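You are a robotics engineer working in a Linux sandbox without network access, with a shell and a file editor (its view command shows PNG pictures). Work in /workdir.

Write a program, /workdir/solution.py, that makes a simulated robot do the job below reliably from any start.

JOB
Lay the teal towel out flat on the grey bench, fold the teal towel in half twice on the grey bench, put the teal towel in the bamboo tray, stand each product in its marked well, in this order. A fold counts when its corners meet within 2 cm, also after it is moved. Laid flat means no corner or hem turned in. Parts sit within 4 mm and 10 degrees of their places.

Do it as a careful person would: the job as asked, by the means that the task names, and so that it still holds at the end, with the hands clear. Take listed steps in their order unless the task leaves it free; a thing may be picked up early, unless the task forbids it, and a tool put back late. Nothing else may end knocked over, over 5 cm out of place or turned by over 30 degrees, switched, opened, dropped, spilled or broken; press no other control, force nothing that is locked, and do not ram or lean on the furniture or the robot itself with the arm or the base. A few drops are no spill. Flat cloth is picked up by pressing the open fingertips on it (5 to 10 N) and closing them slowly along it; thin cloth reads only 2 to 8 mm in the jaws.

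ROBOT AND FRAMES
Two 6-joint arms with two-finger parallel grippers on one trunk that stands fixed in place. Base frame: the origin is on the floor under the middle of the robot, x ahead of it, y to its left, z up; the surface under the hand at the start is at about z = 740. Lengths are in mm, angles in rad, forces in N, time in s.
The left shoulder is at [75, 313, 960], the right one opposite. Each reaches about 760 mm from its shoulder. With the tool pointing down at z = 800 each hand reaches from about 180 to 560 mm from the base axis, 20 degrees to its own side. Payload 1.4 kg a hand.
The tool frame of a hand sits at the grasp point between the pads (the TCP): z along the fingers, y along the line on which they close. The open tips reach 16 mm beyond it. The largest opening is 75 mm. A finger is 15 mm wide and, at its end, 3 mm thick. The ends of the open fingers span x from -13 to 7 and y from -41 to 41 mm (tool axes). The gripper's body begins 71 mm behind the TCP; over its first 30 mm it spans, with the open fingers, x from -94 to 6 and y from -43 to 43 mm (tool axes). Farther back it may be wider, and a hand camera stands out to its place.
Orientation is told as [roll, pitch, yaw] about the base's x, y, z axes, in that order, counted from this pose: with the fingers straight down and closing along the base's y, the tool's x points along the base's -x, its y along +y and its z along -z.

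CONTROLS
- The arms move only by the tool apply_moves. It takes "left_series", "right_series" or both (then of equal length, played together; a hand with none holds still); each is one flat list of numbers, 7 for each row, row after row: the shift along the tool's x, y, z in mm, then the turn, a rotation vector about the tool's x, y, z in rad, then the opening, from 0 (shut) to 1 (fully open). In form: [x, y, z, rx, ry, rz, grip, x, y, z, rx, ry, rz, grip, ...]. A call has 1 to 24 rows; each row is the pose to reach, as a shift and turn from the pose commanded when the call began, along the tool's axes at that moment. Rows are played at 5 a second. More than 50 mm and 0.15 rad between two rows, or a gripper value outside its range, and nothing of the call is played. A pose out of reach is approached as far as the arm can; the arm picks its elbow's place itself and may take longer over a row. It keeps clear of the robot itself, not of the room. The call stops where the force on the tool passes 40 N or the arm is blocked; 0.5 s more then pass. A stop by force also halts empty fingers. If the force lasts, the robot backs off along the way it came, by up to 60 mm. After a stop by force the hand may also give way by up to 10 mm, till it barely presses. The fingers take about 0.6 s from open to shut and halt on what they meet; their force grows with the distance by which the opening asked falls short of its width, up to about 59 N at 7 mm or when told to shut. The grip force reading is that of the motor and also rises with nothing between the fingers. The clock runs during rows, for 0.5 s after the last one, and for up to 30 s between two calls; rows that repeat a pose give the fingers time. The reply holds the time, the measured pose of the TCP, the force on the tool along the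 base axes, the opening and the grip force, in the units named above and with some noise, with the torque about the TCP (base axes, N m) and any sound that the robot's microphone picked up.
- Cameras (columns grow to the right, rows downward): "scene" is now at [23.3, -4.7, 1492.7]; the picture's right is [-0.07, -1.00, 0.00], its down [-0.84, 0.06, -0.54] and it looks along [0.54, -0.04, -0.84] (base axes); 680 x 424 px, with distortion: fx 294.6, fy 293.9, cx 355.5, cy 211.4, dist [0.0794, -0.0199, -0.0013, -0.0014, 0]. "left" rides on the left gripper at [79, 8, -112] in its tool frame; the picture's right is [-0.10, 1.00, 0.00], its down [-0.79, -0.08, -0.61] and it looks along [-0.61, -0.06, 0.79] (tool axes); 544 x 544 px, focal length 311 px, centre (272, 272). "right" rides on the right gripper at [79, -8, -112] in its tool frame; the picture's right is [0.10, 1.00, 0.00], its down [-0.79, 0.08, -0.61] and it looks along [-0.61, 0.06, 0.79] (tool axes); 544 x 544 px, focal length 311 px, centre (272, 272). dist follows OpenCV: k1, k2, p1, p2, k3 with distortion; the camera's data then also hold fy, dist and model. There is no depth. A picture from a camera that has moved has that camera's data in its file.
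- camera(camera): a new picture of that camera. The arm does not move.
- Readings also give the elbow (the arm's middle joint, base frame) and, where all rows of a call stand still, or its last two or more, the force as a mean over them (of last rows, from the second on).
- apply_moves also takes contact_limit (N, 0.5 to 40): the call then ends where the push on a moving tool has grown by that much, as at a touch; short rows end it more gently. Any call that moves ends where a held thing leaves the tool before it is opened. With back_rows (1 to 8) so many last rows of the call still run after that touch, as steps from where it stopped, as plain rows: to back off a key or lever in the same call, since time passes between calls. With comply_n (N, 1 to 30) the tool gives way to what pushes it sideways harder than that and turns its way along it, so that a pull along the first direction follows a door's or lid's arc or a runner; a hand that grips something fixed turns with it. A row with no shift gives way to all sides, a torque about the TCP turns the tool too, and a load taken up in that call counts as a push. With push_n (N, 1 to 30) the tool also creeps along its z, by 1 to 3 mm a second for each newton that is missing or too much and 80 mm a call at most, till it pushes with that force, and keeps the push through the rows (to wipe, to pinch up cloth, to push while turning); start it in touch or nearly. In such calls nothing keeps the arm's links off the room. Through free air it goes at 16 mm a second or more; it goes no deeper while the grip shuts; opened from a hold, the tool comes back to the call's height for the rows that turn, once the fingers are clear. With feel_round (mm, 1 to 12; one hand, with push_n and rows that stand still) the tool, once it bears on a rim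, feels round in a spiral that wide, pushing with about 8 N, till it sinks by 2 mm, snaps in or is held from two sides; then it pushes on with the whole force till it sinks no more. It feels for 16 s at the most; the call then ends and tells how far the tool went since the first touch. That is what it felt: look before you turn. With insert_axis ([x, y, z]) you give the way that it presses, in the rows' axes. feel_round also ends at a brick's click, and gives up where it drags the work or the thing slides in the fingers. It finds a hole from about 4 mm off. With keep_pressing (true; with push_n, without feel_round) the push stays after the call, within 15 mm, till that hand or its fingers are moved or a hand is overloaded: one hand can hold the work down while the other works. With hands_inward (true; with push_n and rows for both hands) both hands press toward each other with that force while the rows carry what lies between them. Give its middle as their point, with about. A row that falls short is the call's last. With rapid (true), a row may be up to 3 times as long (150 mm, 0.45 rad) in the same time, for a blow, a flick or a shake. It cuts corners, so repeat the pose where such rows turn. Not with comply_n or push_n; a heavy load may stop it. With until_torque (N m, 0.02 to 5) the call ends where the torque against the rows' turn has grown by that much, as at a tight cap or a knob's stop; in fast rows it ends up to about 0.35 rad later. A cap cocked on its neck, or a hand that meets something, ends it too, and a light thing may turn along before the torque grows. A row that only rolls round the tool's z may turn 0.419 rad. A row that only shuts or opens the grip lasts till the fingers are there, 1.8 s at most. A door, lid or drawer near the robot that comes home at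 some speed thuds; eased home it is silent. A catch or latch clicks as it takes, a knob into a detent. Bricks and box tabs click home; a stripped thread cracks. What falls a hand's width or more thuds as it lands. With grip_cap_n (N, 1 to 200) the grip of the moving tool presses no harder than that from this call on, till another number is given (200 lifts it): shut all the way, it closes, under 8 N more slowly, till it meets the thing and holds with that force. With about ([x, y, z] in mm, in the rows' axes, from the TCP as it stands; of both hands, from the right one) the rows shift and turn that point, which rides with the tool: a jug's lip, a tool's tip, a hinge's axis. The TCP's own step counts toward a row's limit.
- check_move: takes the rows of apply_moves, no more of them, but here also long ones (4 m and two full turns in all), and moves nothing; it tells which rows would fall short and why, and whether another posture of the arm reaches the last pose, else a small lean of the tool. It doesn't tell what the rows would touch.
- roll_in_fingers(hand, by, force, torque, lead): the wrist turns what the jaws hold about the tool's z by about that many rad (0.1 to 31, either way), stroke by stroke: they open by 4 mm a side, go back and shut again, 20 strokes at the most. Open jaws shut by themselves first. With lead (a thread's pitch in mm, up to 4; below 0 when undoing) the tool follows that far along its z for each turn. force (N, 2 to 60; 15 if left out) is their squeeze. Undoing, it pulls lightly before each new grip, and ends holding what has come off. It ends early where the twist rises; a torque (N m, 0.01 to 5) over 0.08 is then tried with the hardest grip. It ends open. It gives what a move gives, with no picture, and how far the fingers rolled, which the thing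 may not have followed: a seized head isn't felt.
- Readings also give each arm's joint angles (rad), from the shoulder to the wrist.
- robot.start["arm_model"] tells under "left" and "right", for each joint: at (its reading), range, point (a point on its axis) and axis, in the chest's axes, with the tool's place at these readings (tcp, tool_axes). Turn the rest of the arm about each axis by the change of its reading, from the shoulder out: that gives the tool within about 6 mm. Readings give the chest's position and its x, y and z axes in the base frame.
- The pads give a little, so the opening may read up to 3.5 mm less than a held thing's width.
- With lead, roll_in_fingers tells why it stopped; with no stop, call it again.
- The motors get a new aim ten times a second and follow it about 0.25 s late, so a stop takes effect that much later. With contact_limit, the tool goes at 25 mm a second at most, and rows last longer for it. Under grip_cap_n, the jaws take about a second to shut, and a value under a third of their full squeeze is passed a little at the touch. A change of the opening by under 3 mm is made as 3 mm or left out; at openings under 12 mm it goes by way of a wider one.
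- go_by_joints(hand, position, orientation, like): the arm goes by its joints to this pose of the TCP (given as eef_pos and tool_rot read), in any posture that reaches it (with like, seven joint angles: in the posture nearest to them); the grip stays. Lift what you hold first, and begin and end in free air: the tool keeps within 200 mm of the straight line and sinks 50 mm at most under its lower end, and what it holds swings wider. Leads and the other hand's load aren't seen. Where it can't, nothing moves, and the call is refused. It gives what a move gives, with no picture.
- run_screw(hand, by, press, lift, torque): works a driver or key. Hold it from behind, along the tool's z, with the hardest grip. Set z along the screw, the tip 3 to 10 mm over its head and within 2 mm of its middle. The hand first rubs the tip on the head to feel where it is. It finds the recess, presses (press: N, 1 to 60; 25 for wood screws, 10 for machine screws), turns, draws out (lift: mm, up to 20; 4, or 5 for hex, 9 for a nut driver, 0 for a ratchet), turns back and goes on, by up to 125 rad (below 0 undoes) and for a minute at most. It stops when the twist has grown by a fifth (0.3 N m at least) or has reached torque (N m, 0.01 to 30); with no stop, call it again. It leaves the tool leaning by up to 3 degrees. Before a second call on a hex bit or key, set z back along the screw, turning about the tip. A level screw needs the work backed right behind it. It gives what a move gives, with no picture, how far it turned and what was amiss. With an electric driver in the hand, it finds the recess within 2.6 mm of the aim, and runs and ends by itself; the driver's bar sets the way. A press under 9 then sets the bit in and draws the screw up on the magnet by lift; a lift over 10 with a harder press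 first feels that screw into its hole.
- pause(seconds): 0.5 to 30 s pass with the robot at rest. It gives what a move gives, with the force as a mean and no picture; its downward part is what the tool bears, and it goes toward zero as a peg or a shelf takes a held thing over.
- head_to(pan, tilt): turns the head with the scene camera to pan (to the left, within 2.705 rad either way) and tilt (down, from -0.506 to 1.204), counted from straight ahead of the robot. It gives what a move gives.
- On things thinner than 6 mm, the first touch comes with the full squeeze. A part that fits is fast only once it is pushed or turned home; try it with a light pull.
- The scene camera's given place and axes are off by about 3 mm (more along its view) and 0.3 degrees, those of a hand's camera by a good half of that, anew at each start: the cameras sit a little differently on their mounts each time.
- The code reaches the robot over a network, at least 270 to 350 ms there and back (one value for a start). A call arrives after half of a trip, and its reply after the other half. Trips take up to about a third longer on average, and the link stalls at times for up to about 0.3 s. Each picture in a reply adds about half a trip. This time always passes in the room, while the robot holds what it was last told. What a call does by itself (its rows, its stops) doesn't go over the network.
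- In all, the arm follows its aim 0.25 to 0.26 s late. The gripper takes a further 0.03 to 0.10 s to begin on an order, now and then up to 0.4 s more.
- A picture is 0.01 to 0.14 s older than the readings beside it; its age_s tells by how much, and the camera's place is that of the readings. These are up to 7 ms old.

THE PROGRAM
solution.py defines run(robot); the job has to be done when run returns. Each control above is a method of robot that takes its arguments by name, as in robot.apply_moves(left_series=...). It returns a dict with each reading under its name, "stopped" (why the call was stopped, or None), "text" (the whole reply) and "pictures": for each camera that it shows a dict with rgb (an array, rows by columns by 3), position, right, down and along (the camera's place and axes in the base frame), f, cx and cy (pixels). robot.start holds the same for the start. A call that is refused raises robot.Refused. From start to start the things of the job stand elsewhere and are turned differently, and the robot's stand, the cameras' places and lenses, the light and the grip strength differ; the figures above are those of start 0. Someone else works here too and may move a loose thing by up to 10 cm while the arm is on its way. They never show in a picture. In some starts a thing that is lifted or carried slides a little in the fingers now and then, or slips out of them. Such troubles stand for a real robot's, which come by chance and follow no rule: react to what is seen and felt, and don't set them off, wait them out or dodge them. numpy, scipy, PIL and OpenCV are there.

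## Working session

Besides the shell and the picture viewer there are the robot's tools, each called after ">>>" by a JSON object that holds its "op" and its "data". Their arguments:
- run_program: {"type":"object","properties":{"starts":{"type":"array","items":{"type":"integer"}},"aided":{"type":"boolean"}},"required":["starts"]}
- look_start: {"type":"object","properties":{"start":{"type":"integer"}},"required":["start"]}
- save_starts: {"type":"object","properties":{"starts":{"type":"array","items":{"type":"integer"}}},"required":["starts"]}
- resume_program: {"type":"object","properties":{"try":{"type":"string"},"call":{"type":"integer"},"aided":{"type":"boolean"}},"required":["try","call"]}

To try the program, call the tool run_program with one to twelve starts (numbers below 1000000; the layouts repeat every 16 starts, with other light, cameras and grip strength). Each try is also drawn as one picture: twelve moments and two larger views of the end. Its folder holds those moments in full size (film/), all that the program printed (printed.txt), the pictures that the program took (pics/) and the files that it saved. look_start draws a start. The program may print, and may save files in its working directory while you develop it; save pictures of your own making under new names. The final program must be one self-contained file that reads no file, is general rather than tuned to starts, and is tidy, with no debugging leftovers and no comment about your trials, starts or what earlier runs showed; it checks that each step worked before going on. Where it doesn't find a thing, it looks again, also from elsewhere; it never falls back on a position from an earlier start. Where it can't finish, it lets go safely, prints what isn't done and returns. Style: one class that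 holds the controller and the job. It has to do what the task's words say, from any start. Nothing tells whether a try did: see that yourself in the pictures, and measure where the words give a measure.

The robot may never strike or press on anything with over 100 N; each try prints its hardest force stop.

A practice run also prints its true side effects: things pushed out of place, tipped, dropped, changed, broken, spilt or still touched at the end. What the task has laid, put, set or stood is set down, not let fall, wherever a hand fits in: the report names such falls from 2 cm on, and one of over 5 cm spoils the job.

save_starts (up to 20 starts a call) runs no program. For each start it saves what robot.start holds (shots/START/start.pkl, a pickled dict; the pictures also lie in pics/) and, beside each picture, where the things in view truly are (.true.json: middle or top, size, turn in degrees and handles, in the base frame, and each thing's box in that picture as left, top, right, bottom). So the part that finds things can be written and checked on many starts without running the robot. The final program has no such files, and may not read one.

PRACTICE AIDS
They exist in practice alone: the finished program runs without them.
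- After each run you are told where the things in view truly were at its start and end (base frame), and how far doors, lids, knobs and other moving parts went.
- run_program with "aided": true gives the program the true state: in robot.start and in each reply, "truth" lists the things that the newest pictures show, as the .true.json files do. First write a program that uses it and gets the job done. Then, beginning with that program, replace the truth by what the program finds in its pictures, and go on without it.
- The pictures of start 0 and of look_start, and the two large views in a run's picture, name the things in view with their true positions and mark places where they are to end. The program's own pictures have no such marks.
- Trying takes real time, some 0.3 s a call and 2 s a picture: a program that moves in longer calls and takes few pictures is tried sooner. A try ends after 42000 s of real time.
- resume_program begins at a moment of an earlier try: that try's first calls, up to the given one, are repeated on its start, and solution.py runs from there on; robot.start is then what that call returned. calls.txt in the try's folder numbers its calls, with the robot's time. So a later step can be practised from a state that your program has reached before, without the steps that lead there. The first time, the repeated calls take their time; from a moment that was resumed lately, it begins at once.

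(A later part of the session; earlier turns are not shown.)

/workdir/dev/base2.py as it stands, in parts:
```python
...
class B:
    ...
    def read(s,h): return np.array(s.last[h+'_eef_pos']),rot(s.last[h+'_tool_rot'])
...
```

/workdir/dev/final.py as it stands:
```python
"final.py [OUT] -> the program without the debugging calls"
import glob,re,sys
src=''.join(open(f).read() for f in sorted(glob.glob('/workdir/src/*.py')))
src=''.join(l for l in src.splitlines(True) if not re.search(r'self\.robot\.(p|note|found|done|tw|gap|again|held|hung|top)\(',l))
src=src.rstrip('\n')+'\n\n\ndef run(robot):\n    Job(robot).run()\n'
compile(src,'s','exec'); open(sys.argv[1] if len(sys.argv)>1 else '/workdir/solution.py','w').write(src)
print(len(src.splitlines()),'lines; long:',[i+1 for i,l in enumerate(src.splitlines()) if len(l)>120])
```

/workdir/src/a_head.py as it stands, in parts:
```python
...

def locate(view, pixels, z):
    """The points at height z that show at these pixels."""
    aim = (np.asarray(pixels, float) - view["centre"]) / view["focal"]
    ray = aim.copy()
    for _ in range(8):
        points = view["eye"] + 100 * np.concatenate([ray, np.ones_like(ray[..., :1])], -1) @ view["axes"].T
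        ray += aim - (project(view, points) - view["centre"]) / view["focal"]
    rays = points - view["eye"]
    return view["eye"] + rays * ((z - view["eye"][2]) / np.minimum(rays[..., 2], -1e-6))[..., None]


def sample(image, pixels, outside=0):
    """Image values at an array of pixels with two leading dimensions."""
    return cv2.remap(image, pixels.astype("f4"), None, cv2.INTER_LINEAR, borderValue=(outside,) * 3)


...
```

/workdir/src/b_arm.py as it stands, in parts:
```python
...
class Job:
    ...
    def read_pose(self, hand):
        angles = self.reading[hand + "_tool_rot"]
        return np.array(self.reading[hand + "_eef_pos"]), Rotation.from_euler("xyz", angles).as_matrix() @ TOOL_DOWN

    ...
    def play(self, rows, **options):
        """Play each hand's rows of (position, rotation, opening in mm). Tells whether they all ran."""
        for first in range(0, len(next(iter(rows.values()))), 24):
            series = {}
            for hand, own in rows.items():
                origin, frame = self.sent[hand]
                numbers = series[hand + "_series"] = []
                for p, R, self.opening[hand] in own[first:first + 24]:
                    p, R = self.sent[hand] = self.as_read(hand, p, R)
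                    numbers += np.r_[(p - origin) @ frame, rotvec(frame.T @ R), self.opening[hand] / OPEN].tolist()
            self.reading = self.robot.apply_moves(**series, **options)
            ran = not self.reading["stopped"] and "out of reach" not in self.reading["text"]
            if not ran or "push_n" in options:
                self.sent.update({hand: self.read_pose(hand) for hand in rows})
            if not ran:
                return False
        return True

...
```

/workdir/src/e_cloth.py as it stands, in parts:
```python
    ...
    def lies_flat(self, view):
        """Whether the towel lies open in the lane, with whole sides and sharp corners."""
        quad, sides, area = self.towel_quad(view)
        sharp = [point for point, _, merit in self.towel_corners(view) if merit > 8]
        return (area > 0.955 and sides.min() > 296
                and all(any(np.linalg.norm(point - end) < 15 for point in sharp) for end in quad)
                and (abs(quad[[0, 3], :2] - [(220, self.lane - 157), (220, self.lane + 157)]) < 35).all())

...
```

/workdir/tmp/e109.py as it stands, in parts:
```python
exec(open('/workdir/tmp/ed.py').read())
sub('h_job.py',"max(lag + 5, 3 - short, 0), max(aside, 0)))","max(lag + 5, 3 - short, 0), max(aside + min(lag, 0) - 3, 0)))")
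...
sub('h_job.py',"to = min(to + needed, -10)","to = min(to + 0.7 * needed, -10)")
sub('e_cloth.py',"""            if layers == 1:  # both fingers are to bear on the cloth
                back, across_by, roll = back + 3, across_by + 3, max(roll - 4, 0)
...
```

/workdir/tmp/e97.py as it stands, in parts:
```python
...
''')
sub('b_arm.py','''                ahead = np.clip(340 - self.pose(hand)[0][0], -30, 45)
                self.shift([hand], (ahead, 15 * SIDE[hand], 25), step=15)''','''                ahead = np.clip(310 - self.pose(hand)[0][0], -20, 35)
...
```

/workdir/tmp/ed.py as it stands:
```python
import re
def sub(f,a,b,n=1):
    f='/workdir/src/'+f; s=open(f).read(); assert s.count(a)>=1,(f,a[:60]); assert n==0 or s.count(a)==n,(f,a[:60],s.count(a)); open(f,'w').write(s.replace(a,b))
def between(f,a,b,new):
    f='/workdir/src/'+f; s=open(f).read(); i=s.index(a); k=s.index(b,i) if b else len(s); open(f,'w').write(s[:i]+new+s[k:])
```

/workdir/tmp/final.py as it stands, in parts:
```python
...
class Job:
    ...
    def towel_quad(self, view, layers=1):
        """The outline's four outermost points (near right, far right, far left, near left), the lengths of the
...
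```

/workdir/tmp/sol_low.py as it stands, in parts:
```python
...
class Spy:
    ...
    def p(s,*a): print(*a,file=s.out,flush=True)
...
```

```bash
cd /workdir && grep -n "push_n" src/*.py | cut -c1-140; cat > tmp/e109b.py <<'EOF'
exec(open('/workdir/tmp/ed.py').read())
s=open('/workdir/src/a_head.py').read()
i=s.index('def locate('); j=s.index('def sample(')
open('/workdir/tmp/locate.py','w').write(s[i:j])
open('/workdir/src/a_head.py','w').write(s[:i]+s[j:])
sub('e_cloth.py',"""            quad, sides, area = self.towel_quad(view)
            self.robot.p('FLAT', round(area, 3), sides.round(),""","""            quad, _, area = self.towel_quad(view)
            self.robot.p('FLAT', round(area, 3), self.towel_quad(view)[1].round(),""")
sub('b_arm.py',"""            ran = not self.reading["stopped"] and "out of reach" not in self.reading["text"]
            if not ran or "push_n" in options:
                self.sent.update({hand: self.read_pose(hand) for hand in rows})
            if not ran:
                return False
""","""            if self.reading["stopped"] or "out of reach" in self.reading["text"]:
                self.sent.update({hand: self.read_pose(hand) for hand in rows})
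                return False
""")
EOF
python3 tmp/e109b.py; head -8 tmp/fl.py | cut -c1-200; sed -i '2a exec(open("/workdir/tmp/locate.py").read())' tmp/fl.py; head -5 tmp/fl.py | cut -c1-200; python3 dev/final.py; python3 -c "import solution"
```

```text
src/b_arm.py:109:            if not ran or "push_n" in options:
"fl.py WHERE RUN[:lo:hi]... top views of scene pictures"
exec(open('/workdir/dev/off.py').read())
def scenes(run,pat,cams=('scene',)):
    lo,hi=0,9999
    if ':' in run: run,lo,hi=(run.split(':')+[9999])[:3]; lo,hi=int(lo),int(hi)
    d=glob.glob(f'/workdir/runs/{run.replace("_","_*")}')[0]
    st,log=pickle.load(open(d+'/log.pkl','rb')); f=Fake(st if 'left_eef_pos' in st else next(q[2] for q in log if 'left_eef_pos' in q[2])); j=Job(f)
    for n,k,r,state,where,i in log:
"fl.py WHERE RUN[:lo:hi]... top views of scene pictures"
exec(open('/workdir/dev/off.py').read())
exec(open("/workdir/tmp/locate.py").read())
def scenes(run,pat,cams=('scene',)):
    lo,hi=0,9999
1999 lines; long: []
```

>>> {"op": "run_program", "data": {"starts": [300,301,302,303,304,305,306,307,308,309,310,311]}}

```text
start 300: the program ran to its end; ended at 670 s after 298 calls; force stops 0; side effects: none; picture: runs/109_start300/film.png
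truly, at the start (base frame, mm): teal towel middle [404.0, -49.0, 758.0], its own corners [[280.0, -73.0, 743.0], [403.0, -148.0, 743.0], [526.0, -78.0, 743.0], [370.0, 60.0, 743.0]], 35% lying open; grey bench top [600.0, -105.0, 740.0], turned -90.0 degrees; facial tray top [448.0, -420.0, 745.0], turned -120.0 degrees; facial caddy middle [647.0, 178.0, 750.0], turned 140.0 degrees; small cleanser bottle middle [469.0, 192.0, 792.0], turned -101.0 degrees; small toner bottle middle [456.0, 125.0, 788.0], turned -101.0 degrees; small serum bottle middle [482.0, 258.0, 781.0], turned -101.0 degrees; small mask jar middle [390.0, 137.0, 769.0], turned -101.0 degrees; small cream jar middle [415.0, 271.0, 768.0], turned -101.0 degrees; small eye gel vial middle [402.0, 204.0, 776.0], turned -101.0 degrees; goods board middle [436.0, 198.0, 744.0], turned -101.0 degrees; bamboo tray middle [448.0, -420.0, 751.0], turned -120.0 degrees
truly, at the end (base frame, mm): teal towel middle [463.0, -392.0, 757.0], its own corners [[559.0, -365.0, 749.0], [562.0, -357.0, 755.0], [560.0, -355.0, 760.0], [558.0, -365.0, 769.0]], 27% lying open; grey bench top [600.0, -105.0, 740.0], turned -90.0 degrees; facial tray top [449.0, -419.0, 745.0], turned -120.0 degrees; facial caddy middle [647.0, 178.0, 750.0], turned 140.0 degrees; small cleanser bottle middle [673.0, 108.0, 790.0], turned -84.0 degrees; small toner bottle middle [623.0, 150.0, 786.0], turned -133.0 degrees; small serum bottle middle [574.0, 190.0, 779.0], turned -88.0 degrees; small mask jar middle [713.0, 156.0, 767.0], turned -107.0 degrees; small cream jar middle [662.0, 197.0, 766.0], turned -106.0 degrees; small eye gel vial middle [614.0, 238.0, 774.0], turned -151.0 degrees; bamboo tray middle [449.0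, -419.0, 751.0], turned -120.0 degrees; goods board middle [436.0, 198.0, 744.0], turned -101.0 degrees
Done.

start 301: the program ran to its end; ended at 1256 s after 540 calls; force stops 0; side effects: none; picture: runs/109_start301/film.png
truly, at the start (base frame, mm): teal towel middle [404.0, 101.0, 758.0], its own corners [[280.0, 77.0, 743.0], [403.0, 2.0, 743.0], [526.0, 72.0, 743.0], [370.0, 210.0, 743.0]], 35% lying open; grey bench top [600.0, 45.0, 740.0], turned -90.0 degrees; facial tray top [360.0, -261.0, 745.0], turned -110.0 degrees; facial caddy middle [668.0, 263.0, 750.0], turned 71.0 degrees; small cleanser bottle middle [466.0, 339.0, 792.0], turned -94.0 degrees; small toner bottle middle [461.0, 271.0, 788.0], turned -94.0 degrees; small serum bottle middle [471.0, 407.0, 781.0], turned -94.0 degrees; small mask jar middle [393.0, 276.0, 769.0], turned -94.0 degrees; small cream jar middle [373.0, 459.0, 764.0], turned 179.0 degrees; small eye gel vial middle [398.0, 344.0, 776.0], turned -94.0 degrees; goods board middle [432.0, 341.0, 744.0], turned -94.0 degrees; bamboo tray middle [360.0, -261.0, 751.0], turned -110.0 degrees
truly, at the end (base frame, mm): teal towel middle [372.0, -227.0, 758.0], its own corners [[453.0, -169.0, 748.0], [456.0, -176.0, 767.0], [463.0, -173.0, 756.0], [443.0, -165.0, 755.0]], 26% lying open; grey bench top [600.0, 45.0, 740.0], turned -90.0 degrees; facial tray top [362.0, -255.0, 745.0], turned -110.0 degrees; facial caddy middle [668.0, 263.0, 750.0], turned 71.0 degrees; small cleanser bottle middle [613.0, 215.0, 790.0], turned -69.0 degrees; small toner bottle middle [634.0, 276.0, 786.0], turned -152.0 degrees; small serum bottle middle [654.0, 335.0, 779.0], turned -46.0 degrees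; small mask jar middle [671.0, 194.0, 767.0], turned -61.0 degrees; small cream jar middle [691.0, 255.0, 766.0], turned 147.0 degrees; small eye gel vial middle [713.0, 316.0, 774.0], turned -121.0 degrees; goods board middle [432.0, 341.0, 744.0], turned -94.0 degrees; bamboo tray middle [362.0, -255.0, 751.0], turned -110.0 degrees
Done.

start 302: the program ran to its end; ended at 671 s after 289 calls; force stops 0; side effects: none; picture: runs/109_start302/film.png
truly, at the start (base frame, mm): teal towel middle [404.0, 1.0, 758.0], its own corners [[280.0, -23.0, 743.0], [403.0, -98.0, 743.0], [526.0, -28.0, 743.0], [370.0, 110.0, 743.0]], 35% lying open; grey bench top [600.0, -55.0, 740.0], turned -90.0 degrees; facial tray top [448.0, -449.0, 745.0], turned -80.0 degrees; facial caddy middle [658.0, 205.0, 750.0], turned 89.0 degrees; small cleanser bottle middle [487.0, 266.0, 792.0], turned -91.0 degrees; small toner bottle middle [485.0, 198.0, 788.0], turned -91.0 degrees; small serum bottle middle [488.0, 334.0, 781.0], turned -91.0 degrees; small mask jar middle [417.0, 200.0, 769.0], turned -91.0 degrees; small cream jar middle [420.0, 336.0, 768.0], turned -91.0 degrees; small eye gel vial middle [419.0, 268.0, 776.0], turned -91.0 degrees; goods board middle [453.0, 267.0, 744.0], turned -91.0 degrees
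truly, at the end (base frame, mm): teal towel middle [453.0, -407.0, 759.0], its own corners [[505.0, -333.0, 749.0], [510.0, -326.0, 753.0], [523.0, -323.0, 761.0], [512.0, -331.0, 790.0]], 25% lying open; grey bench top [600.0, -55.0, 740.0], turned -90.0 degrees; facial tray top [448.0, -449.0, 745.0], turned -80.0 degrees; facial caddy middle [658.0, 205.0, 750.0], turned 88.0 degrees; small cleanser bottle middle [619.0, 141.0, 790.0], turned -63.0 degrees; small toner bottle middle [621.0, 207.0, 786.0], turned 33.0 degrees; small serum bottle middle [622.0, 269.0, 779.0], turned -18.0 degrees; small mask jar middle [680.0, 140.0, 767.0], turned -90.0 degrees; small cream jar middle [683.0, 203.0, 766.0], turned -106.0 degrees; small eye gel vial middle [685.0, 270.0, 774.0], turned -89.0 degrees; bamboo tray middle [448.0, -449.0, 751.0], turned -80.0 degrees; goods board middle [453.0, 267.0, 744.0], turned -91.0 degrees
Done.

start 303: the program ran to its end; ended at 1012 s after 443 calls; force stops 0; side effects: none; picture: runs/109_start303/film.png
truly, at the start (base frame, mm): teal towel middle [404.0, 1.0, 758.0], its own corners [[280.0, -23.0, 743.0], [403.0, -98.0, 743.0], [526.0, -28.0, 743.0], [370.0, 110.0, 743.0]], 35% lying open; grey bench top [600.0, -55.0, 740.0], turned -90.0 degrees; facial tray top [351.0, -432.0, 745.0], turned -81.0 degrees; facial caddy middle [666.0, 119.0, 750.0], turned 67.0 degrees; small cleanser bottle middle [485.0, 246.0, 792.0], turned -91.0 degrees; small toner bottle middle [484.0, 178.0, 788.0], turned -91.0 degrees; small serum bottle middle [486.0, 314.0, 781.0], turned -91.0 degrees; small mask jar middle [416.0, 179.0, 769.0], turned -91.0 degrees; small cream jar middle [418.0, 315.0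, 768.0], turned -91.0 degrees; small eye gel vial middle [417.0, 247.0, 776.0], turned -91.0 degrees; goods board middle [451.0, 247.0, 744.0], turned -91.0 degrees; bamboo tray middle [351.0, -432.0, 751.0], turned -81.0 degrees
truly, at the end (base frame, mm): teal towel middle [347.0, -399.0, 758.0], its own corners [[396.0, -313.0, 757.0], [405.0, -319.0, 779.0], [403.0, -319.0, 748.0], [402.0, -312.0, 752.0]], 26% lying open; grey bench top [600.0, -55.0, 740.0], turned -90.0 degrees; facial tray top [351.0, -432.0, 745.0], turned -81.0 degrees; facial caddy middle [666.0, 119.0, 750.0], turned 67.0 degrees; small cleanser bottle middle [607.0, 73.0, 790.0], turned -67.0 degrees; small toner bottle middle [632.0, 133.0, 786.0], turned -151.0 degrees; small serum bottle middle [656.0, 192.0, 779.0], turned -44.0 degrees; small mask jar middle [664.0, 50.0, 767.0], turned -94.0 degrees; small cream jar middle [688.0, 108.0, 766.0], turned -91.0 degrees; small eye gel vial middle [713.0, 167.0, 774.0], turned -93.0 degrees; bamboo tray middle [351.0, -432.0, 751.0], turned -81.0 degrees; goods board middle [451.0, 246.0, 744.0], turned -91.0 degrees
Done.

start 304: the program ran to its end; ended at 630 s after 282 calls; force stops 0; side effects: none; picture: runs/109_start304/film.png
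truly, at the start (base frame, mm): teal towel middle [404.0, 1.0, 758.0], its own corners [[280.0, -23.0, 743.0], [403.0, -98.0, 743.0], [526.0, -28.0, 743.0], [370.0, 110.0, 743.0]], 35% lying open; grey bench top [600.0, -55.0, 740.0], turned -90.0 degrees; facial tray top [399.0, -414.0, 745.0], turned -112.0 degrees; facial caddy middle [657.0, 210.0, 750.0], turned 38.0 degrees; small cleanser bottle middle [473.0, 266.0, 792.0], turned -85.0 degrees; small toner bottle middle [478.0, 198.0, 788.0], turned -85.0 degrees; small serum bottle middle [467.0, 334.0, 781.0], turned -85.0 degrees; small mask jar middle [410.0, 193.0, 769.0], turned -85.0 degrees; small cream jar middle [399.0, 328.0, 768.0], turned -85.0 degrees; small eye gel vial middle [405.0, 261.0, 776.0], turned -85.0 degrees; goods board middle [439.0, 263.0, 744.0], turned -85.0 degrees; bamboo tray middle [399.0, -414.0, 751.0], turned -112.0 degrees
truly, at the end (base frame, mm): teal towel middle [404.0, -386.0, 762.0], its own corners [[487.0, -341.0, 749.0], [487.0, -334.0, 755.0], [481.0, -327.0, 765.0], [486.0, -340.0, 770.0]], 22% lying open; grey bench top [600.0, -55.0, 740.0], turned -90.0 degrees; facial caddy middle [657.0, 210.0, 750.0], turned 38.0 degrees; small cleanser bottle middle [585.0, 200.0, 790.0], turned -91.0 degrees; small toner bottle middle [635.0, 240.0, 786.0], turned -118.0 degrees; small serum bottle middle [686.0, 279.0, 779.0], turned -72.0 degrees; small mask jar middle [623.0, 152.0, 767.0], turned -83.0 degrees; small cream jar middle [673.0, 190.0, 766.0], turned -80.0 degrees; small eye gel vial middle [724.0, 231.0, 774.0], turned -106.0 degrees; bamboo tray middle [400.0, -414.0, 751.0], turned -112.0 degrees; goods board middle [439.0, 263.0, 744.0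], turned -85.0 degrees
Done.

start 305: the program ran to its end; ended at 2176 s after 959 calls; force stops 0; side effects: none; picture: runs/109_start305/film.png
truly, at the start (base frame, mm): teal towel middle [404.0, 1.0, 758.0], its own corners [[280.0, -23.0, 743.0], [403.0, -98.0, 743.0], [526.0, -28.0, 743.0], [370.0, 110.0, 743.0]], 35% lying open; grey bench top [600.0, -55.0, 740.0], turned -90.0 degrees; facial tray top [405.0, -368.0, 745.0], turned -71.0 degrees; facial caddy middle [634.0, 233.0, 750.0], turned 106.0 degrees; small cleanser bottle middle [462.0, 247.0, 792.0], turned -90.0 degrees; small toner bottle middle [463.0, 179.0, 788.0], turned -90.0 degrees; small serum bottle middle [461.0, 315.0, 781.0], turned -90.0 degrees; small mask jar middle [395.0, 178.0, 769.0], turned -90.0 degrees; small cream jar middle [393.0, 314.0, 768.0], turned -90.0 degrees; small eye gel vial middle [394.0, 246.0, 776.0], turned -90.0 degrees; goods board middle [428.0, 247.0, 744.0], turned -90.0 degrees; bamboo tray middle [405.0, -368.0, 751.0], turned -71.0 degrees
truly, at the end (base frame, mm): teal towel middle [390.0, -344.0, 757.0], its own corners [[413.0, -247.0, 748.0], [416.0, -253.0, 767.0], [411.0, -248.0, 762.0], [410.0, -248.0, 754.0]], 26% lying open; grey bench top [600.0, -55.0, 740.0], turned -90.0 degrees; facial tray top [405.0, -368.0, 745.0], turned -71.0 degrees; facial caddy middle [633.0, 232.0, 750.0], turned 106.0 degrees; small cleanser bottle middle [615.0, 160.0, 790.0], turned -76.0 degrees; small toner bottle middle [598.0, 222.0, 786.0], turned -161.0 degrees; small serum bottle middle [579.0, 282.0, 779.0], turned -94.0 degrees; small mask jar middle [675.0, 178.0, 767.0], turned -81.0 degrees; small cream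 jar middle [657.0, 239.0, 766.0], turned -141.0 degrees; small eye gel vial middle [640.0, 301.0, 774.0], turned -81.0 degrees; bamboo tray middle [405.0, -368.0, 751.0], turned -71.0 degrees; goods board middle [428.0, 247.0, 744.0], turned -89.0 degrees
Done.

start 306: the program ran to its end; ended at 587 s after 262 calls; force stops 0; side effects: none; picture: runs/109_start306/film.png
truly, at the start (base frame, mm): teal towel middle [404.0, 1.0, 758.0], its own corners [[280.0, -23.0, 743.0], [403.0, -98.0, 743.0], [526.0, -28.0, 743.0], [370.0, 110.0, 743.0]], 35% lying open; grey bench top [600.0, -55.0, 740.0], turned -90.0 degrees; facial tray top [350.0, -352.0, 745.0], turned -75.0 degrees; facial caddy middle [654.0, 155.0, 750.0], turned 75.0 degrees; small cleanser bottle middle [466.0, 233.0, 792.0], turned -92.0 degrees; small toner bottle middle [464.0, 165.0, 788.0], turned -92.0 degrees; small serum bottle middle [467.0, 301.0, 781.0], turned -92.0 degrees; small mask jar middle [396.0, 167.0, 769.0], turned -92.0 degrees; small cream jar middle [399.0, 303.0, 768.0], turned -92.0 degrees; small eye gel vial middle [398.0, 235.0, 776.0], turned -92.0 degrees; goods board middle [432.0, 234.0, 744.0], turned -92.0 degrees; bamboo tray middle [350.0, -352.0, 751.0], turned -75.0 degrees
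truly, at the end (base frame, mm): teal towel middle [346.0, -321.0, 757.0], its own corners [[396.0, -235.0, 750.0], [393.0, -229.0, 756.0], [395.0, -226.0, 770.0], [400.0, -244.0, 776.0]], 27% lying open; grey bench top [600.0, -55.0, 740.0], turned -90.0 degrees; facial tray top [350.0, -352.0, 745.0], turned -75.0 degrees; facial caddy middle [654.0, 155.0, 750.0], turned 75.0 degrees; small cleanser bottle middle [602.0, 102.0, 790.0], turned -63.0 degrees; small toner bottle middle [619.0, 165.0, 786.0], turned -147.0 degrees; small serum bottle middle [635.0, 225.0, 779.0], turned -18.0 degrees; small mask jar middle [661.0, 87.0, 767.0], turned -70.0 degrees; small cream jar middle [678.0, 147.0, 766.0], turned -87.0 degrees; small eye gel vial middle [695.0, 211.0, 774.0], turned -89.0 degrees; bamboo tray middle [350.0, -352.0, 751.0], turned -75.0 degrees; goods board middle [432.0, 234.0, 744.0], turned -92.0 degrees
Done.

start 307: the program ran to its end; ended at 648 s after 283 calls; force stops 0; side effects: none; picture: runs/109_start307/film.png
truly, at the start (base frame, mm): teal towel middle [404.0, 1.0, 758.0], its own corners [[280.0, -23.0, 743.0], [403.0, -98.0, 743.0], [526.0, -28.0, 743.0], [370.0, 110.0, 743.0]], 35% lying open; grey bench top [600.0, -55.0, 740.0], turned -90.0 degrees; facial tray top [434.0, -433.0, 745.0], turned -121.0 degrees; facial caddy middle [640.0, 126.0, 750.0], turned -130.0 degrees; small cleanser bottle middle [474.0, 276.0, 792.0], turned -84.0 degrees; small toner bottle middle [482.0, 208.0, 788.0], turned -84.0 degrees; small serum bottle middle [467.0, 344.0, 781.0], turned -84.0 degrees; small mask jar middle [414.0, 201.0, 769.0], turned -84.0 degrees; small cream jar middle [399.0, 336.0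, 768.0], turned -84.0 degrees; small eye gel vial middle [407.0, 268.0, 776.0], turned -84.0 degrees; goods board middle [441.0, 272.0, 744.0], turned -84.0 degrees
truly, at the end (base frame, mm): teal towel middle [452.0, -406.0, 758.0], its own corners [[546.0, -374.0, 748.0], [545.0, -370.0, 753.0], [550.0, -372.0, 758.0], [545.0, -382.0, 765.0]], 27% lying open; grey bench top [600.0, -55.0, 740.0], turned -90.0 degrees; facial tray top [434.0, -433.0, 745.0], turned -121.0 degrees; facial caddy middle [641.0, 125.0, 750.0], turned -129.0 degrees; small cleanser bottle middle [711.0, 149.0, 790.0], turned -93.0 degrees; small toner bottle middle [671.0, 100.0, 786.0], turned -89.0 degrees; small serum bottle middle [630.0, 50.0, 779.0], turned -95.0 degrees; small mask jar middle [663.0, 190.0, 767.0], turned -78.0 degrees; small cream jar middle [623.0, 140.0, 766.0], turned -66.0 degrees; small eye gel vial middle [582.0, 90.0, 774.0], turned -101.0 degrees; bamboo tray middle [434.0, -433.0, 751.0], turned -121.0 degrees; goods board middle [441.0, 272.0, 744.0], turned -84.0 degrees
Done.

start 308: the program ran to its end; ended at 594 s after 269 calls; force stops 0; side effects: none; picture: runs/109_start308/film.png
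truly, at the start (base frame, mm): teal towel middle [404.0, 1.0, 758.0], its own corners [[280.0, -23.0, 743.0], [403.0, -98.0, 743.0], [526.0, -28.0, 743.0], [370.0, 110.0, 743.0]], 35% lying open; grey bench top [600.0, -55.0, 740.0], turned -90.0 degrees; facial tray top [365.0, -434.0, 745.0], turned -77.0 degrees; facial caddy middle [647.0, 181.0, 750.0], turned 169.0 degrees; small cleanser bottle middle [468.0, 219.0, 792.0], turned -97.0 degrees; small toner bottle middle [460.0, 152.0, 788.0], turned -97.0 degrees; small serum bottle middle [477.0, 287.0, 781.0], turned -97.0 degrees; small mask jar middle [392.0, 160.0, 769.0], turned -97.0 degrees; small cream jar middle [409.0, 295.0, 768.0], turned -97.0 degrees; small eye gel vial middle [401.0, 228.0, 776.0], turned -97.0 degrees; goods board middle [435.0, 223.0, 744.0], turned -97.0 degrees; bamboo tray middle [365.0, -434.0, 751.0], turned -77.0 degrees
truly, at the end (base frame, mm): teal towel middle [355.0, -404.0, 757.0], its own corners [[393.0, -313.0, 749.0], [393.0, -310.0, 755.0], [394.0, -309.0, 767.0], [399.0, -317.0, 774.0]], 26% lying open; grey bench top [600.0, -55.0, 740.0], turned -90.0 degrees; facial tray top [364.0, -432.0, 745.0], turned -77.0 degrees; facial caddy middle [647.0, 181.0, 750.0], turned 169.0 degrees; small cleanser bottle middle [704.0, 133.0, 790.0], turned -120.0 degrees; small toner bottle middle [639.0, 145.0, 786.0], turned -132.0 degrees; small serum bottle middle [576.0, 156.0, 779.0], turned -111.0 degrees; small mask jar middle [715.0, 193.0, 767.0], turned -104.0 degrees; small cream jar middle [652.0, 203.0, 766.0], turned -106.0 degrees; small eye gel vial middle [589.0, 216.0, 774.0], turned -114.0 degrees; bamboo tray middle [364.0, -432.0, 751.0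], turned -77.0 degrees; goods board middle [435.0, 223.0, 744.0], turned -97.0 degrees
Done.

start 309: the program ran to its end; ended at 614 s after 272 calls; force stops 0; side effects: none; picture: runs/109_start309/film.png
truly, at the start (base frame, mm): teal towel middle [404.0, 1.0, 758.0], its own corners [[280.0, -23.0, 743.0], [403.0, -98.0, 743.0], [526.0, -28.0, 743.0], [370.0, 110.0, 743.0]], 35% lying open; grey bench top [600.0, -55.0, 740.0], turned -90.0 degrees; facial tray top [400.0, -438.0, 745.0], turned -100.0 degrees; facial caddy middle [677.0, 196.0, 750.0], turned 147.0 degrees; small cleanser bottle middle [485.0, 214.0, 792.0], turned -98.0 degrees; small toner bottle middle [476.0, 147.0, 788.0], turned -98.0 degrees; small serum bottle middle [495.0, 282.0, 781.0], turned -98.0 degrees; small mask jar middle [408.0, 157.0, 769.0], turned -98.0 degrees; small cream jar middle [427.0, 291.0, 768.0], turned -98.0 degrees; small eye gel vial middle [418.0, 224.0, 776.0], turned -98.0 degrees; goods board middle [452.0, 219.0, 744.0], turned -98.0 degrees; bamboo tray middle [400.0, -438.0, 751.0], turned -100.0 degrees
truly, at the end (base frame, mm): teal towel middle [409.0, -408.0, 758.0], its own corners [[488.0, -352.0, 748.0], [493.0, -344.0, 754.0], [490.0, -340.0, 760.0], [488.0, -347.0, 769.0]], 27% lying open; grey bench top [600.0, -55.0, 740.0], turned -90.0 degrees; facial tray top [400.0, -438.0, 745.0], turned -100.0 degrees; facial caddy middle [677.0, 196.0, 750.0], turned 147.0 degrees; small cleanser bottle middle [710.0, 128.0, 790.0], turned -81.0 degrees; small toner bottle middle [657.0, 164.0, 786.0], turned -132.0 degrees; small serum bottle middle [603.0, 198.0, 779.0], turned -106.0 degrees; small mask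 jar middle [743.0, 181.0, 767.0], turned -105.0 degrees; small cream jar middle [691.0, 215.0, 766.0], turned -106.0 degrees; small eye gel vial middle [638.0, 252.0, 774.0], turned -131.0 degrees; bamboo tray middle [400.0, -438.0, 751.0], turned -100.0 degrees; goods board middle [452.0, 219.0, 744.0], turned -98.0 degrees
Done.

start 310: the program ran to its end; ended at 1025 s after 443 calls; force stops 0; side effects: none; picture: runs/109_start310/film.png
truly, at the start (base frame, mm): teal towel middle [404.0, 1.0, 758.0], its own corners [[280.0, -23.0, 743.0], [403.0, -98.0, 743.0], [526.0, -28.0, 743.0], [370.0, 110.0, 743.0]], 35% lying open; grey bench top [600.0, -55.0, 740.0], turned -90.0 degrees; facial tray top [407.0, -380.0, 745.0], turned -73.0 degrees; facial caddy middle [656.0, 152.0, 750.0], turned 155.0 degrees; small cleanser bottle middle [472.0, 240.0, 792.0], turned -99.0 degrees; small toner bottle middle [461.0, 173.0, 788.0], turned -99.0 degrees; small serum bottle middle [482.0, 307.0, 781.0], turned -99.0 degrees; small mask jar middle [394.0, 183.0, 769.0], turned -99.0 degrees; small cream jar middle [415.0, 318.0, 768.0], turned -99.0 degrees; small eye gel vial middle [405.0, 250.0, 776.0], turned -99.0 degrees; goods board middle [438.0, 245.0, 744.0], turned -99.0 degrees; bamboo tray middle [407.0, -380.0, 751.0], turned -73.0 degrees
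truly, at the end (base frame, mm): teal towel middle [392.0, -351.0, 757.0], its own corners [[426.0, -259.0, 748.0], [424.0, -257.0, 759.0], [425.0, -249.0, 769.0], [432.0, -258.0, 772.0]], 26% lying open; grey bench top [600.0, -55.0, 740.0], turned -90.0 degrees; facial tray top [407.0, -380.0, 745.0], turned -73.0 degrees; facial caddy middle [656.0, 152.0, 750.0], turned 155.0 degrees; small cleanser bottle middle [699.0, 89.0, 790.0], turned -89.0 degrees; small toner bottle middle [641.0, 118.0, 786.0], turned -118.0 degrees; small serum bottle middle [583.0, 143.0, 779.0], turned -116.0 degrees; small mask jar middle [724.0, 147.0, 767.0], turned -113.0 degrees; small cream jar middle [667.0, 173.0, 766.0], turned -114.0 degrees; small eye gel vial middle [609.0, 199.0, 774.0], turned -101.0 degrees; bamboo tray middle [407.0, -380.0, 751.0], turned -73.0 degrees; goods board middle [438.0, 245.0, 744.0], turned -99.0 degrees
Done.

start 311: the program ran to its end; ended at 720 s after 299 calls; force stops 0; side effects: none; picture: runs/109_start311/film.png
truly, at the start (base frame, mm): teal towel middle [404.0, 1.0, 758.0], its own corners [[280.0, -23.0, 743.0], [403.0, -98.0, 743.0], [526.0, -28.0, 743.0], [370.0, 110.0, 743.0]], 35% lying open; grey bench top [600.0, -55.0, 740.0], turned -90.0 degrees; facial caddy middle [676.0, 226.0, 750.0], turned -130.0 degrees; small cleanser bottle middle [477.0, 212.0, 792.0], turned -97.0 degrees; small toner bottle middle [470.0, 144.0, 788.0], turned -97.0 degrees; small serum bottle middle [494.0, 355.0, 773.0], turned -131.0 degrees; small mask jar middle [402.0, 152.0, 769.0], turned -97.0 degrees; small cream jar middle [418.0, 287.0, 768.0], turned -97.0 degrees; small eye gel vial middle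 [410.0, 219.0, 776.0], turned -97.0 degrees; goods board middle [444.0, 216.0, 744.0], turned -97.0 degrees; bamboo tray middle [343.0, -437.0, 751.0], turned -107.0 degrees
truly, at the end (base frame, mm): teal towel middle [348.0, -408.0, 758.0], its own corners [[434.0, -353.0, 748.0], [434.0, -346.0, 755.0], [419.0, -342.0, 763.0], [432.0, -353.0, 771.0]], 26% lying open; grey bench top [600.0, -55.0, 740.0], turned -90.0 degrees; facial tray top [343.0, -435.0, 745.0], turned -107.0 degrees; facial caddy middle [679.0, 226.0, 750.0], turned -129.0 degrees; small cleanser bottle middle [750.0, 252.0, 790.0], turned -88.0 degrees; small toner bottle middle [711.0, 202.0, 786.0], turned -125.0 degrees; small serum bottle middle [670.0, 153.0, 779.0], turned -150.0 degrees; small mask jar middle [702.0, 291.0, 767.0], turned -95.0 degrees; small cream jar middle [663.0, 241.0, 766.0], turned -82.0 degrees; small eye gel vial middle [622.0, 191.0, 774.0], turned -135.0 degrees; bamboo tray middle [343.0, -435.0, 751.0], turned -107.0 degrees; goods board middle [444.0, 216.0, 744.0], turned -97.0 degrees
Done.
```

```bash
cd /workdir; cp solution.py sol_109.py; cp -r src src_bak_109; ls runs/109_start302 runs/109_start302/film; ls runs/109_start302/pics | grep right | tail -6; for s in 300 301 302 303 304 306 308 311; do ls runs/109_start$s/pics/*right.png | tail -1; done > tmp/list.txt; python3 - <<'EOF'
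import cv2,numpy as np
ims=[]
for f in open('/workdir/tmp/list.txt').read().split():
    im=cv2.imread('/workdir/'+f)[20:420,72:472].copy(); cv2.putText(im,f[14:17],(4,16),0,0.6,(0,0,255),1); ims.append(im)
cv2.imwrite('/workdir/tmp/a.png',np.vstack([np.hstack(ims[:4]),np.hstack(ims[4:])]))
EOF
```

```text
runs/109_start302:
calls.txt
film
film.png
pics
printed.txt
solution.py

runs/109_start302/film:
00_0s.png
01_27s.png
02_76s.png
03_107s.png
04_168s.png
05_219s.png
06_289s.png
07_351s.png
08_400s.png
09_469s.png
10_582s.png
11_671s.png
146_right.json
146_right.png
173_right.json
173_right.png
189_right.json
189_right.png
```

View /workdir/tmp/a.png

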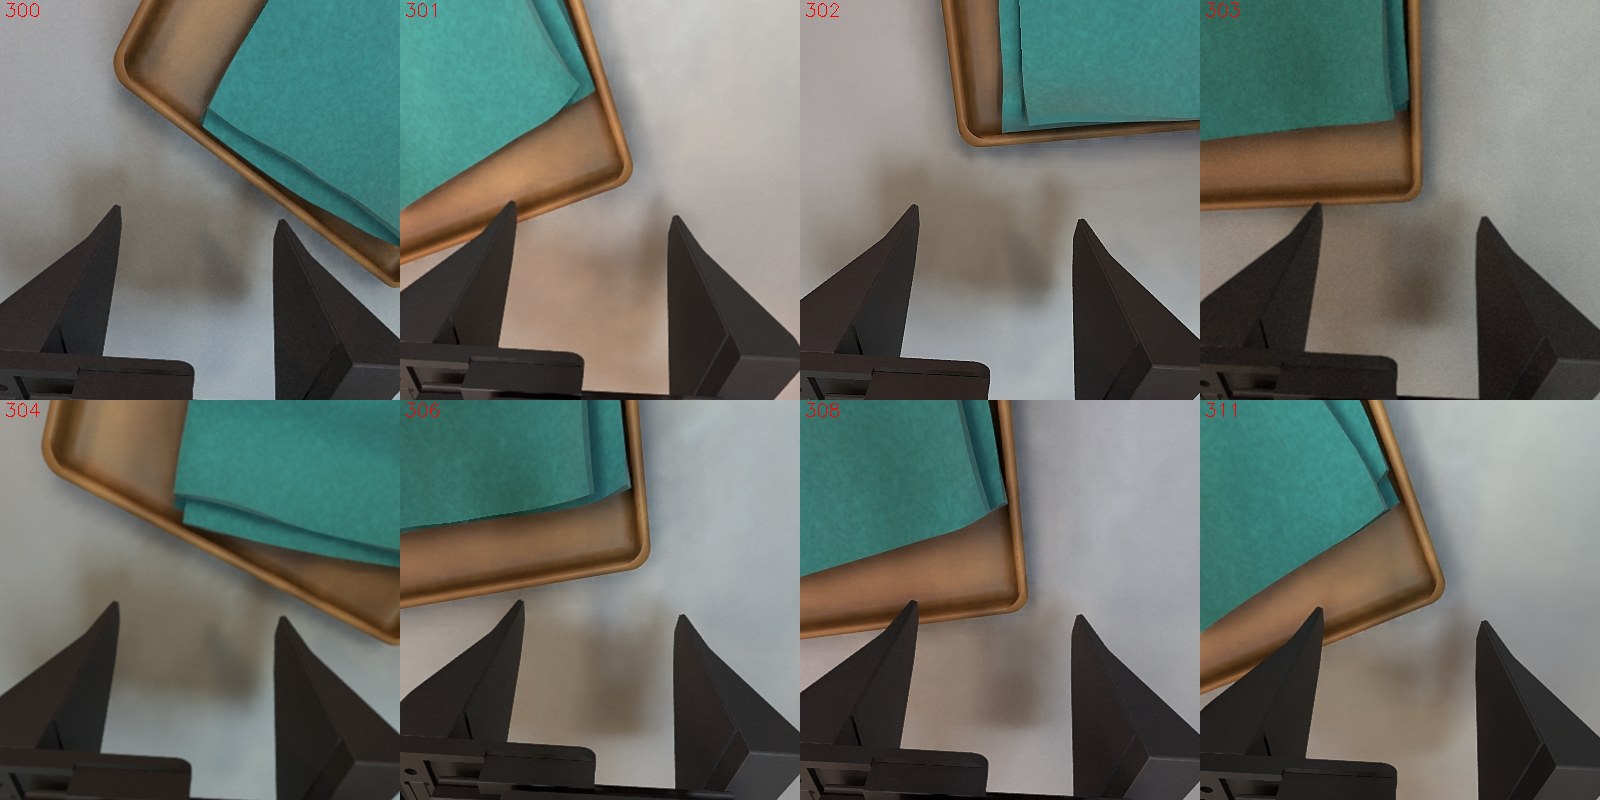

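```bash
cd /workdir && for d in runs/10[0-8]_*; do t=$(cat $d/printed.txt | tr -d '\n' | sed -E 's/ f1 /\nf1 /g' | grep -E "^f1 \[\[" | sed -E 's/AGAIN.*//; s/ h[-0-9]+,[-0-9]+//g; s/A[0-9]+ D[0-9/]+//g; s/[rl][0-9]+:[0-9]+ ?//g' | cut -c1-200); [ -n "$t" ] && echo "$t" | sed "s/^/${d:5:3}_${d:14} /"; done | tail -75; cat dev/x32.py
```

```text
104_234 f1 [[5,-8],[-10,-24]] m28
104_235 f1 [[0,-12],[-10,-14]] m19 m16|g7,7 [[0,-11],[2,-6],[-6,2]] 14 m7 h11|TRAY [[0,-9],[0,-4],[-10,6]] 18 m41 h-72| z785|R10/3n1+R13/3n1+R4/3n1.-R9/3n1.-L7/4
104_236 f1 [[11,-36],[-24,-14]] m29
104_236 f1 [[7,3],[-11,-4]] m16 m4|g6,12 [[8,1],[3,-3],[-10,3]] 17 m16 h10|TRAY [[2,2],[3,-1],[-14,5]] 18 m14 h-28| z781|TRAY [[0,1],[0,-2],[-10,4]] 12 m9 h-45| z790|True 589 ma 1|cl 1|cr 1|se 1|to 1|ey 1|END
104_237 f1 [[5,0],[-8,13]] m20 m4|g5,8 [[4,2],[-9,17],[-6,-2]] 20 m21 h-5| [[4,0],[24,16],[6,4]] 29 m22 h36|
104_237 f1 [[-5,-36],[-6,-20]] m24
104_237 f1 [[-2,-6],[-3,-18]] m19 m8|g5,11 [[-7,-4],[22,-14],[-12,9]] 41 m41 h16| [[-5,-4],[31,-21],[-7,10]] 49 m45 h20|
104_238 f1 [[5,-2],[-4,1]] m11 m6|g10,12 [[6,1],[6,-7],[-6,-7]] 14 m16 h4|TRAY [[6,1],[10,-6],[-3,-6]] 14 m13 h6| z779|TRAY [[6,1],[7,-7],[-2,-6]] 11 m11 h-1| z777|TRAY [[6,1],[7,-7],[-5,-4]] 13 m12 h-6| z777
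104_239 f1 [[6,4],[-8,6]] m13 m2|g7,8 [[8,6],[14,12],[4,6]] 18 m15 h17|TRAY [[5,7],[12,18],[-5,13]] 21 m18 h14| z782|TRAY [[5,8],[5,16],[-2,15]] 17 m7 h-1| z781|True 374 ey 1|cr 1|ma 1|se 1|to 2|cl 1|END 714
104_240 f1 [[5,5],[-5,5]] m11 m6|g6,8 [[4,7],[13,0],[-2,-8]] 17 m18 h17| [[3,5],[14,1],[2,1]] 14 m14 h18|TRAY [[4,5],[16,5],[-5,3]] 21 m21 h10| z780|TRAY [[3,5],[11,2],[-9,3]] 19 m19 h0| z777|TRAY [[3,4],[5,-
104_241 f1 [[2,-9],[-14,-2]] m18 m11|g6,9 [[6,-7],[-8,3],[-17,7]] 26 m26 h-6| [[6,-8],[-5,5],[-13,10]] 26 m27 h-15|
104_241 f1 [[5,4],[-9,-7]] m14 m5|g6,9 [[5,4],[8,-6],[-4,-5]] 13 m15 h13|TRAY [[4,2],[10,-5],[-11,4]] 23 m21 h2| z783|
104_242 f1 [[8,-55],[-19,-22]] m47
104_242 f1 [[9,-4],[-12,-1]] m15 m14|g5,8 [[9,-4],[12,-3],[-23,-6]] 35 m36 h-7| [[10,-5],[12,-2],[-4,-1]] 16 m16 h17|TRAY [[8,-3],[11,2],[-8,5]] 19 m19 h4| z777|R10/5n1..+L-1/4
104_243 f1 [[3,-5],[-6,4]] m10 m11|g7,12 [[3,0],[6,-3],[-3,-10]] 11 m15 h4|TRAY [[6,1],[8,2],[-7,-4]] 16 m20 h-6| z781|TRAY [[3,0],[4,-2],[-6,-3]] 9 m12 h-18| z778|True 426 ma 1|cl 1|cr 1|to 1|se 1|ey 1|END 7
104_247 f1 [[5,-3],[-11,-11]] m16 m12|g7,9 [[4,0],[9,-12],[-8,-1]] 19 m17 h0|TRAY [[1,1],[6,-8],[-8,-2]] 15 m13 h2| z784|TRAY [[2,0],[5,-10],[-1,-2]] 11 m39 h-49| z784|EXC TypeError('slice indices must be int
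107_256 f1 [[3,-3],[-12,-5]] m17 m7|g4,8 [[3,3],[1,9],[-18,14]] 24 m24 h-1| [[3,2],[2,7],[-18,20]] 28 m28 h-7|
107_256 f1 [[2,4],[-10,-1]] m13 m5|g7,10 [[4,3],[6,1],[-8,2]] 14 m14 h10|TRAY [[3,1],[8,2],[-14,4]] 22 m20 h1| lag12 z772|BACK15 TRAY [[1,2],[2,2],[-13,4]] 16 m17 h-16| lag1 z775|TRAY [[1,2],[2,1],[-11,5]] 14
107_257 f1 [[6,5],[-9,15]] m17 m4|g7,11 [[6,5],[8,14],[-7,0]] 21 m21 h7| [[5,4],[9,18],[4,7]] 20 m14 h8|TRAY [[8,6],[9,18],[-3,14]] 20 m13 h-2| lag6 z769|TRAY [[7,6],[7,18],[-2,14]] 19 m11 h-9| lag1 z769|True
107_258 f1 [[3,-4],[-9,5]] m13 m8|g11,7 [[3,-1],[6,-3],[-9,-7]] 15 m14 h8|TRAY [[3,-2],[3,-1],[-8,-3]] 12 m11 h3| lag7 z776|True 309 
107_259 f1 [[7,1],[-7,9]] m12 m5|g7,7 [[6,1],[15,20],[2,-4]] 27 m27 h-4| [[6,0],[22,18],[18,9]] 28 m12 h5|TRAY [[10,2],[24,23],[14,18]] 34 m10 h-5| lag2 z759|True 346 
107_261 f1 [[2,-2],[-7,-11]] m14 m7|g7,8 [[1,2],[14,-7],[-4,-1]] 19 m19 h16| [[0,2],[13,-4],[-5,3]] 20 m19 h12|
107_263 f1 [[3,0],[-10,-7]] m16 m6|g5,8 [[1,2],[-6,-4],[-30,1]] 31 m32 h-3| [[2,1],[2,-2],[-20,16]] 28 m24 h-5|
107_265 f1 [[10,-9],[-23,0]] m24
107_265 f1 [[-8,24],[-19,0]] m22
107_265 f1 [[7,-6],[-12,-5]] m15 m11|g4,5 [[8,-4],[-1,-13],[-7,-14]] 18 m18 h1| [[8,-6],[1,-5],[-4,-4]] 12 m11 h14|TRAY [[4,-4],[3,-1],[0,-7]] 7 m11 h-12| lag-0 z776|True 912 
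107_266 f1 [[4,-1],[-9,4]] m11 m4|g7,9 [[5,-1],[7,1],[-3,1]] 10 m11 h8|TRAY [[3,1],[5,1],[-8,5]] 13 m12 h4| lag8 z776|TRAY [[2,0],[3,0],[-3,4]] 7 m9 h-9| lag-0 z776|True 636 
107_267 f1 [[1,-3],[-12,-2]] m15 m8|g8,8 [[2,3],[21,0],[1,8]] 22 m22 h24| [[3,2],[23,-1],[12,12]] 23 m21 h21|
107_267 f1 [[1,-7],[-7,-29]] m32
107_269 f1 [[1,-57],[-14,-25]] m28
107_271 f1 [[9,4],[-12,9]] m17 m5|g6,8 [[8,5],[14,11],[1,2]] 18 m18 h15| [[8,4],[17,16],[12,11]] 24 m11 h22|BACK37 TRAY [[16,6],[29,19],[17,13]] 35 m15 h25| lag21 z767|TRAY [[14,5],[20,20],[14,13]] 29 m10 h-0
108_284 f1 [[6,1],[-6,-5]] m10 m3|g7,6 [[4,3],[10,-14],[-8,-8]] 20 m17| [[4,1],[11,-11],[0,-3]] 16 m14|TRAY [[2,0],[8,-7],[0,2]] 13 m9||True 361 
108_285 f1 [[-6,-8],[2,-18]] m18 m13|
108_285 f1 [[5,-69],[-17,-53]] m43
108_286 f1 [[9,-1],[-10,5]] m15 m2|g7,13 [[9,2],[8,3],[-1,0]] 10 m9|TRAY [[9,4],[11,6],[-4,6]] 15 m14||TRAY [[7,2],[6,4],[-1,6]] 9 m9||True 355 
108_287 f1 [[5,5],[-5,5]] m11 m2|g6,8 [[5,6],[11,5],[-5,0]] 17 m20| [[6,5],[13,6],[4,2]] 14 m12|TRAY [[5,7],[9,10],[0,9]] 13 m11||TRAY [[6,6],[6,9],[-1,8]] 11 m8||True 413 
108_288 f1 [[2,1],[0,-13]] m16 m5|g7,10 [[4,0],[3,-14],[-11,-5]] 17 m17| [[3,0],[7,-12],[-7,-1]] 18 m17|TRAY [[4,0],[12,-9],[-6,-2]] 19 m17||TRAY [[1,-1],[11,-10],[4,-7]] 15 m16||R10/4n1+R10/4n1+L-1/5
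108_288 f1 [[6,-8],[-8,-6]] m15 m13|g6,12 [[4,-3],[9,-5],[-27,-7]] 36 m39| [[3,-3],[9,-5],[-13,5]] 25 m24|
108_289 f1 [[7,-1],[-8,12]] m16 m5|g7,12 [[5,3],[7,-2],[-6,-8]] 15 m12|TRAY [[4,3],[7,2],[-4,-1]] 11 m13||TRAY [[2,3],[2,1],[-4,-3]] 9 m10||True 332 
108_290 f1 [[-3,-9],[-15,12]] m20 m16|g6,6 [[-1,-6],[-1,-1],[-11,-15]] 19 m18| [[2,-5],[3,1],[-7,-4]] 11 m12|TRAY [[7,-5],[10,2],[-6,2]] 16 m15||TRAY [[1,-4],[1,4],[-6,-2]] 9 m11||True 404 
108_291 f1 [[5,-11],[-15,0]] m18 m18|g5,12 [[4,-3],[16,8],[-148,-123]] 210 m2|
108_291 f1 [[8,0],[-10,-2]] m15 m5|g5,11 [[9,0],[15,0],[1,-1]] 15 m13|TRAY [[0,-1],[1,0],[-6,-2]] 7 m6||R10/4n1.-L3/6
108_293 f1 [[6,2],[-10,8]] m17 m3|g6,9 [[4,3],[9,9],[-1,0]] 13 m15|TRAY [[5,6],[8,11],[-7,8]] 15 m16||TRAY [[1,5],[1,9],[-8,7]] 11 m8||R10/5n1+R17/4n1-L31/3
108_297 f1 [[11,-12],[-15,-1]] m18 m17|g7,8 [[15,-12],[13,-5],[7,-11]] 19 m10|TRAY [[13,-9],[11,-3],[2,-8]] 16 m14||TRAY [[5,-12],[3,-5],[-1,-11]] 13 m12||True 314 
108_299 f1 [[5,-4],[-11,0]] m14 m7|g7,8 [[6,-2],[0,2],[-6,-3]] 12 m14|TRAY [[1,-3],[0,-1],[-4,-1]] 5 m6||True 353 
108_315 f1 [[7,-7],[-15,12]] m22
108_315 f1 [[8,0],[-13,5]] m17 m4|g7,8 [[2,2],[13,-5],[-23,-26]] 42 m41|
def main(j,s):
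    towel_hooks(j,s,850)
    j.calibrate(); s.mark('cal')
    print(j.do_towel(),int(j.reading['clock']),end=' '); s.mark('stowed')
```

```bash
cd /workdir && python3 - <<'EOF'
import cv2,numpy as np,glob
print(cv2.imread('/workdir/runs/109_start302/film.png').shape, cv2.imread('/workdir/runs/109_start302/film/11_671s.png').shape)
EOF
```

```text
(1000, 1280, 3) (400, 640, 3)
```

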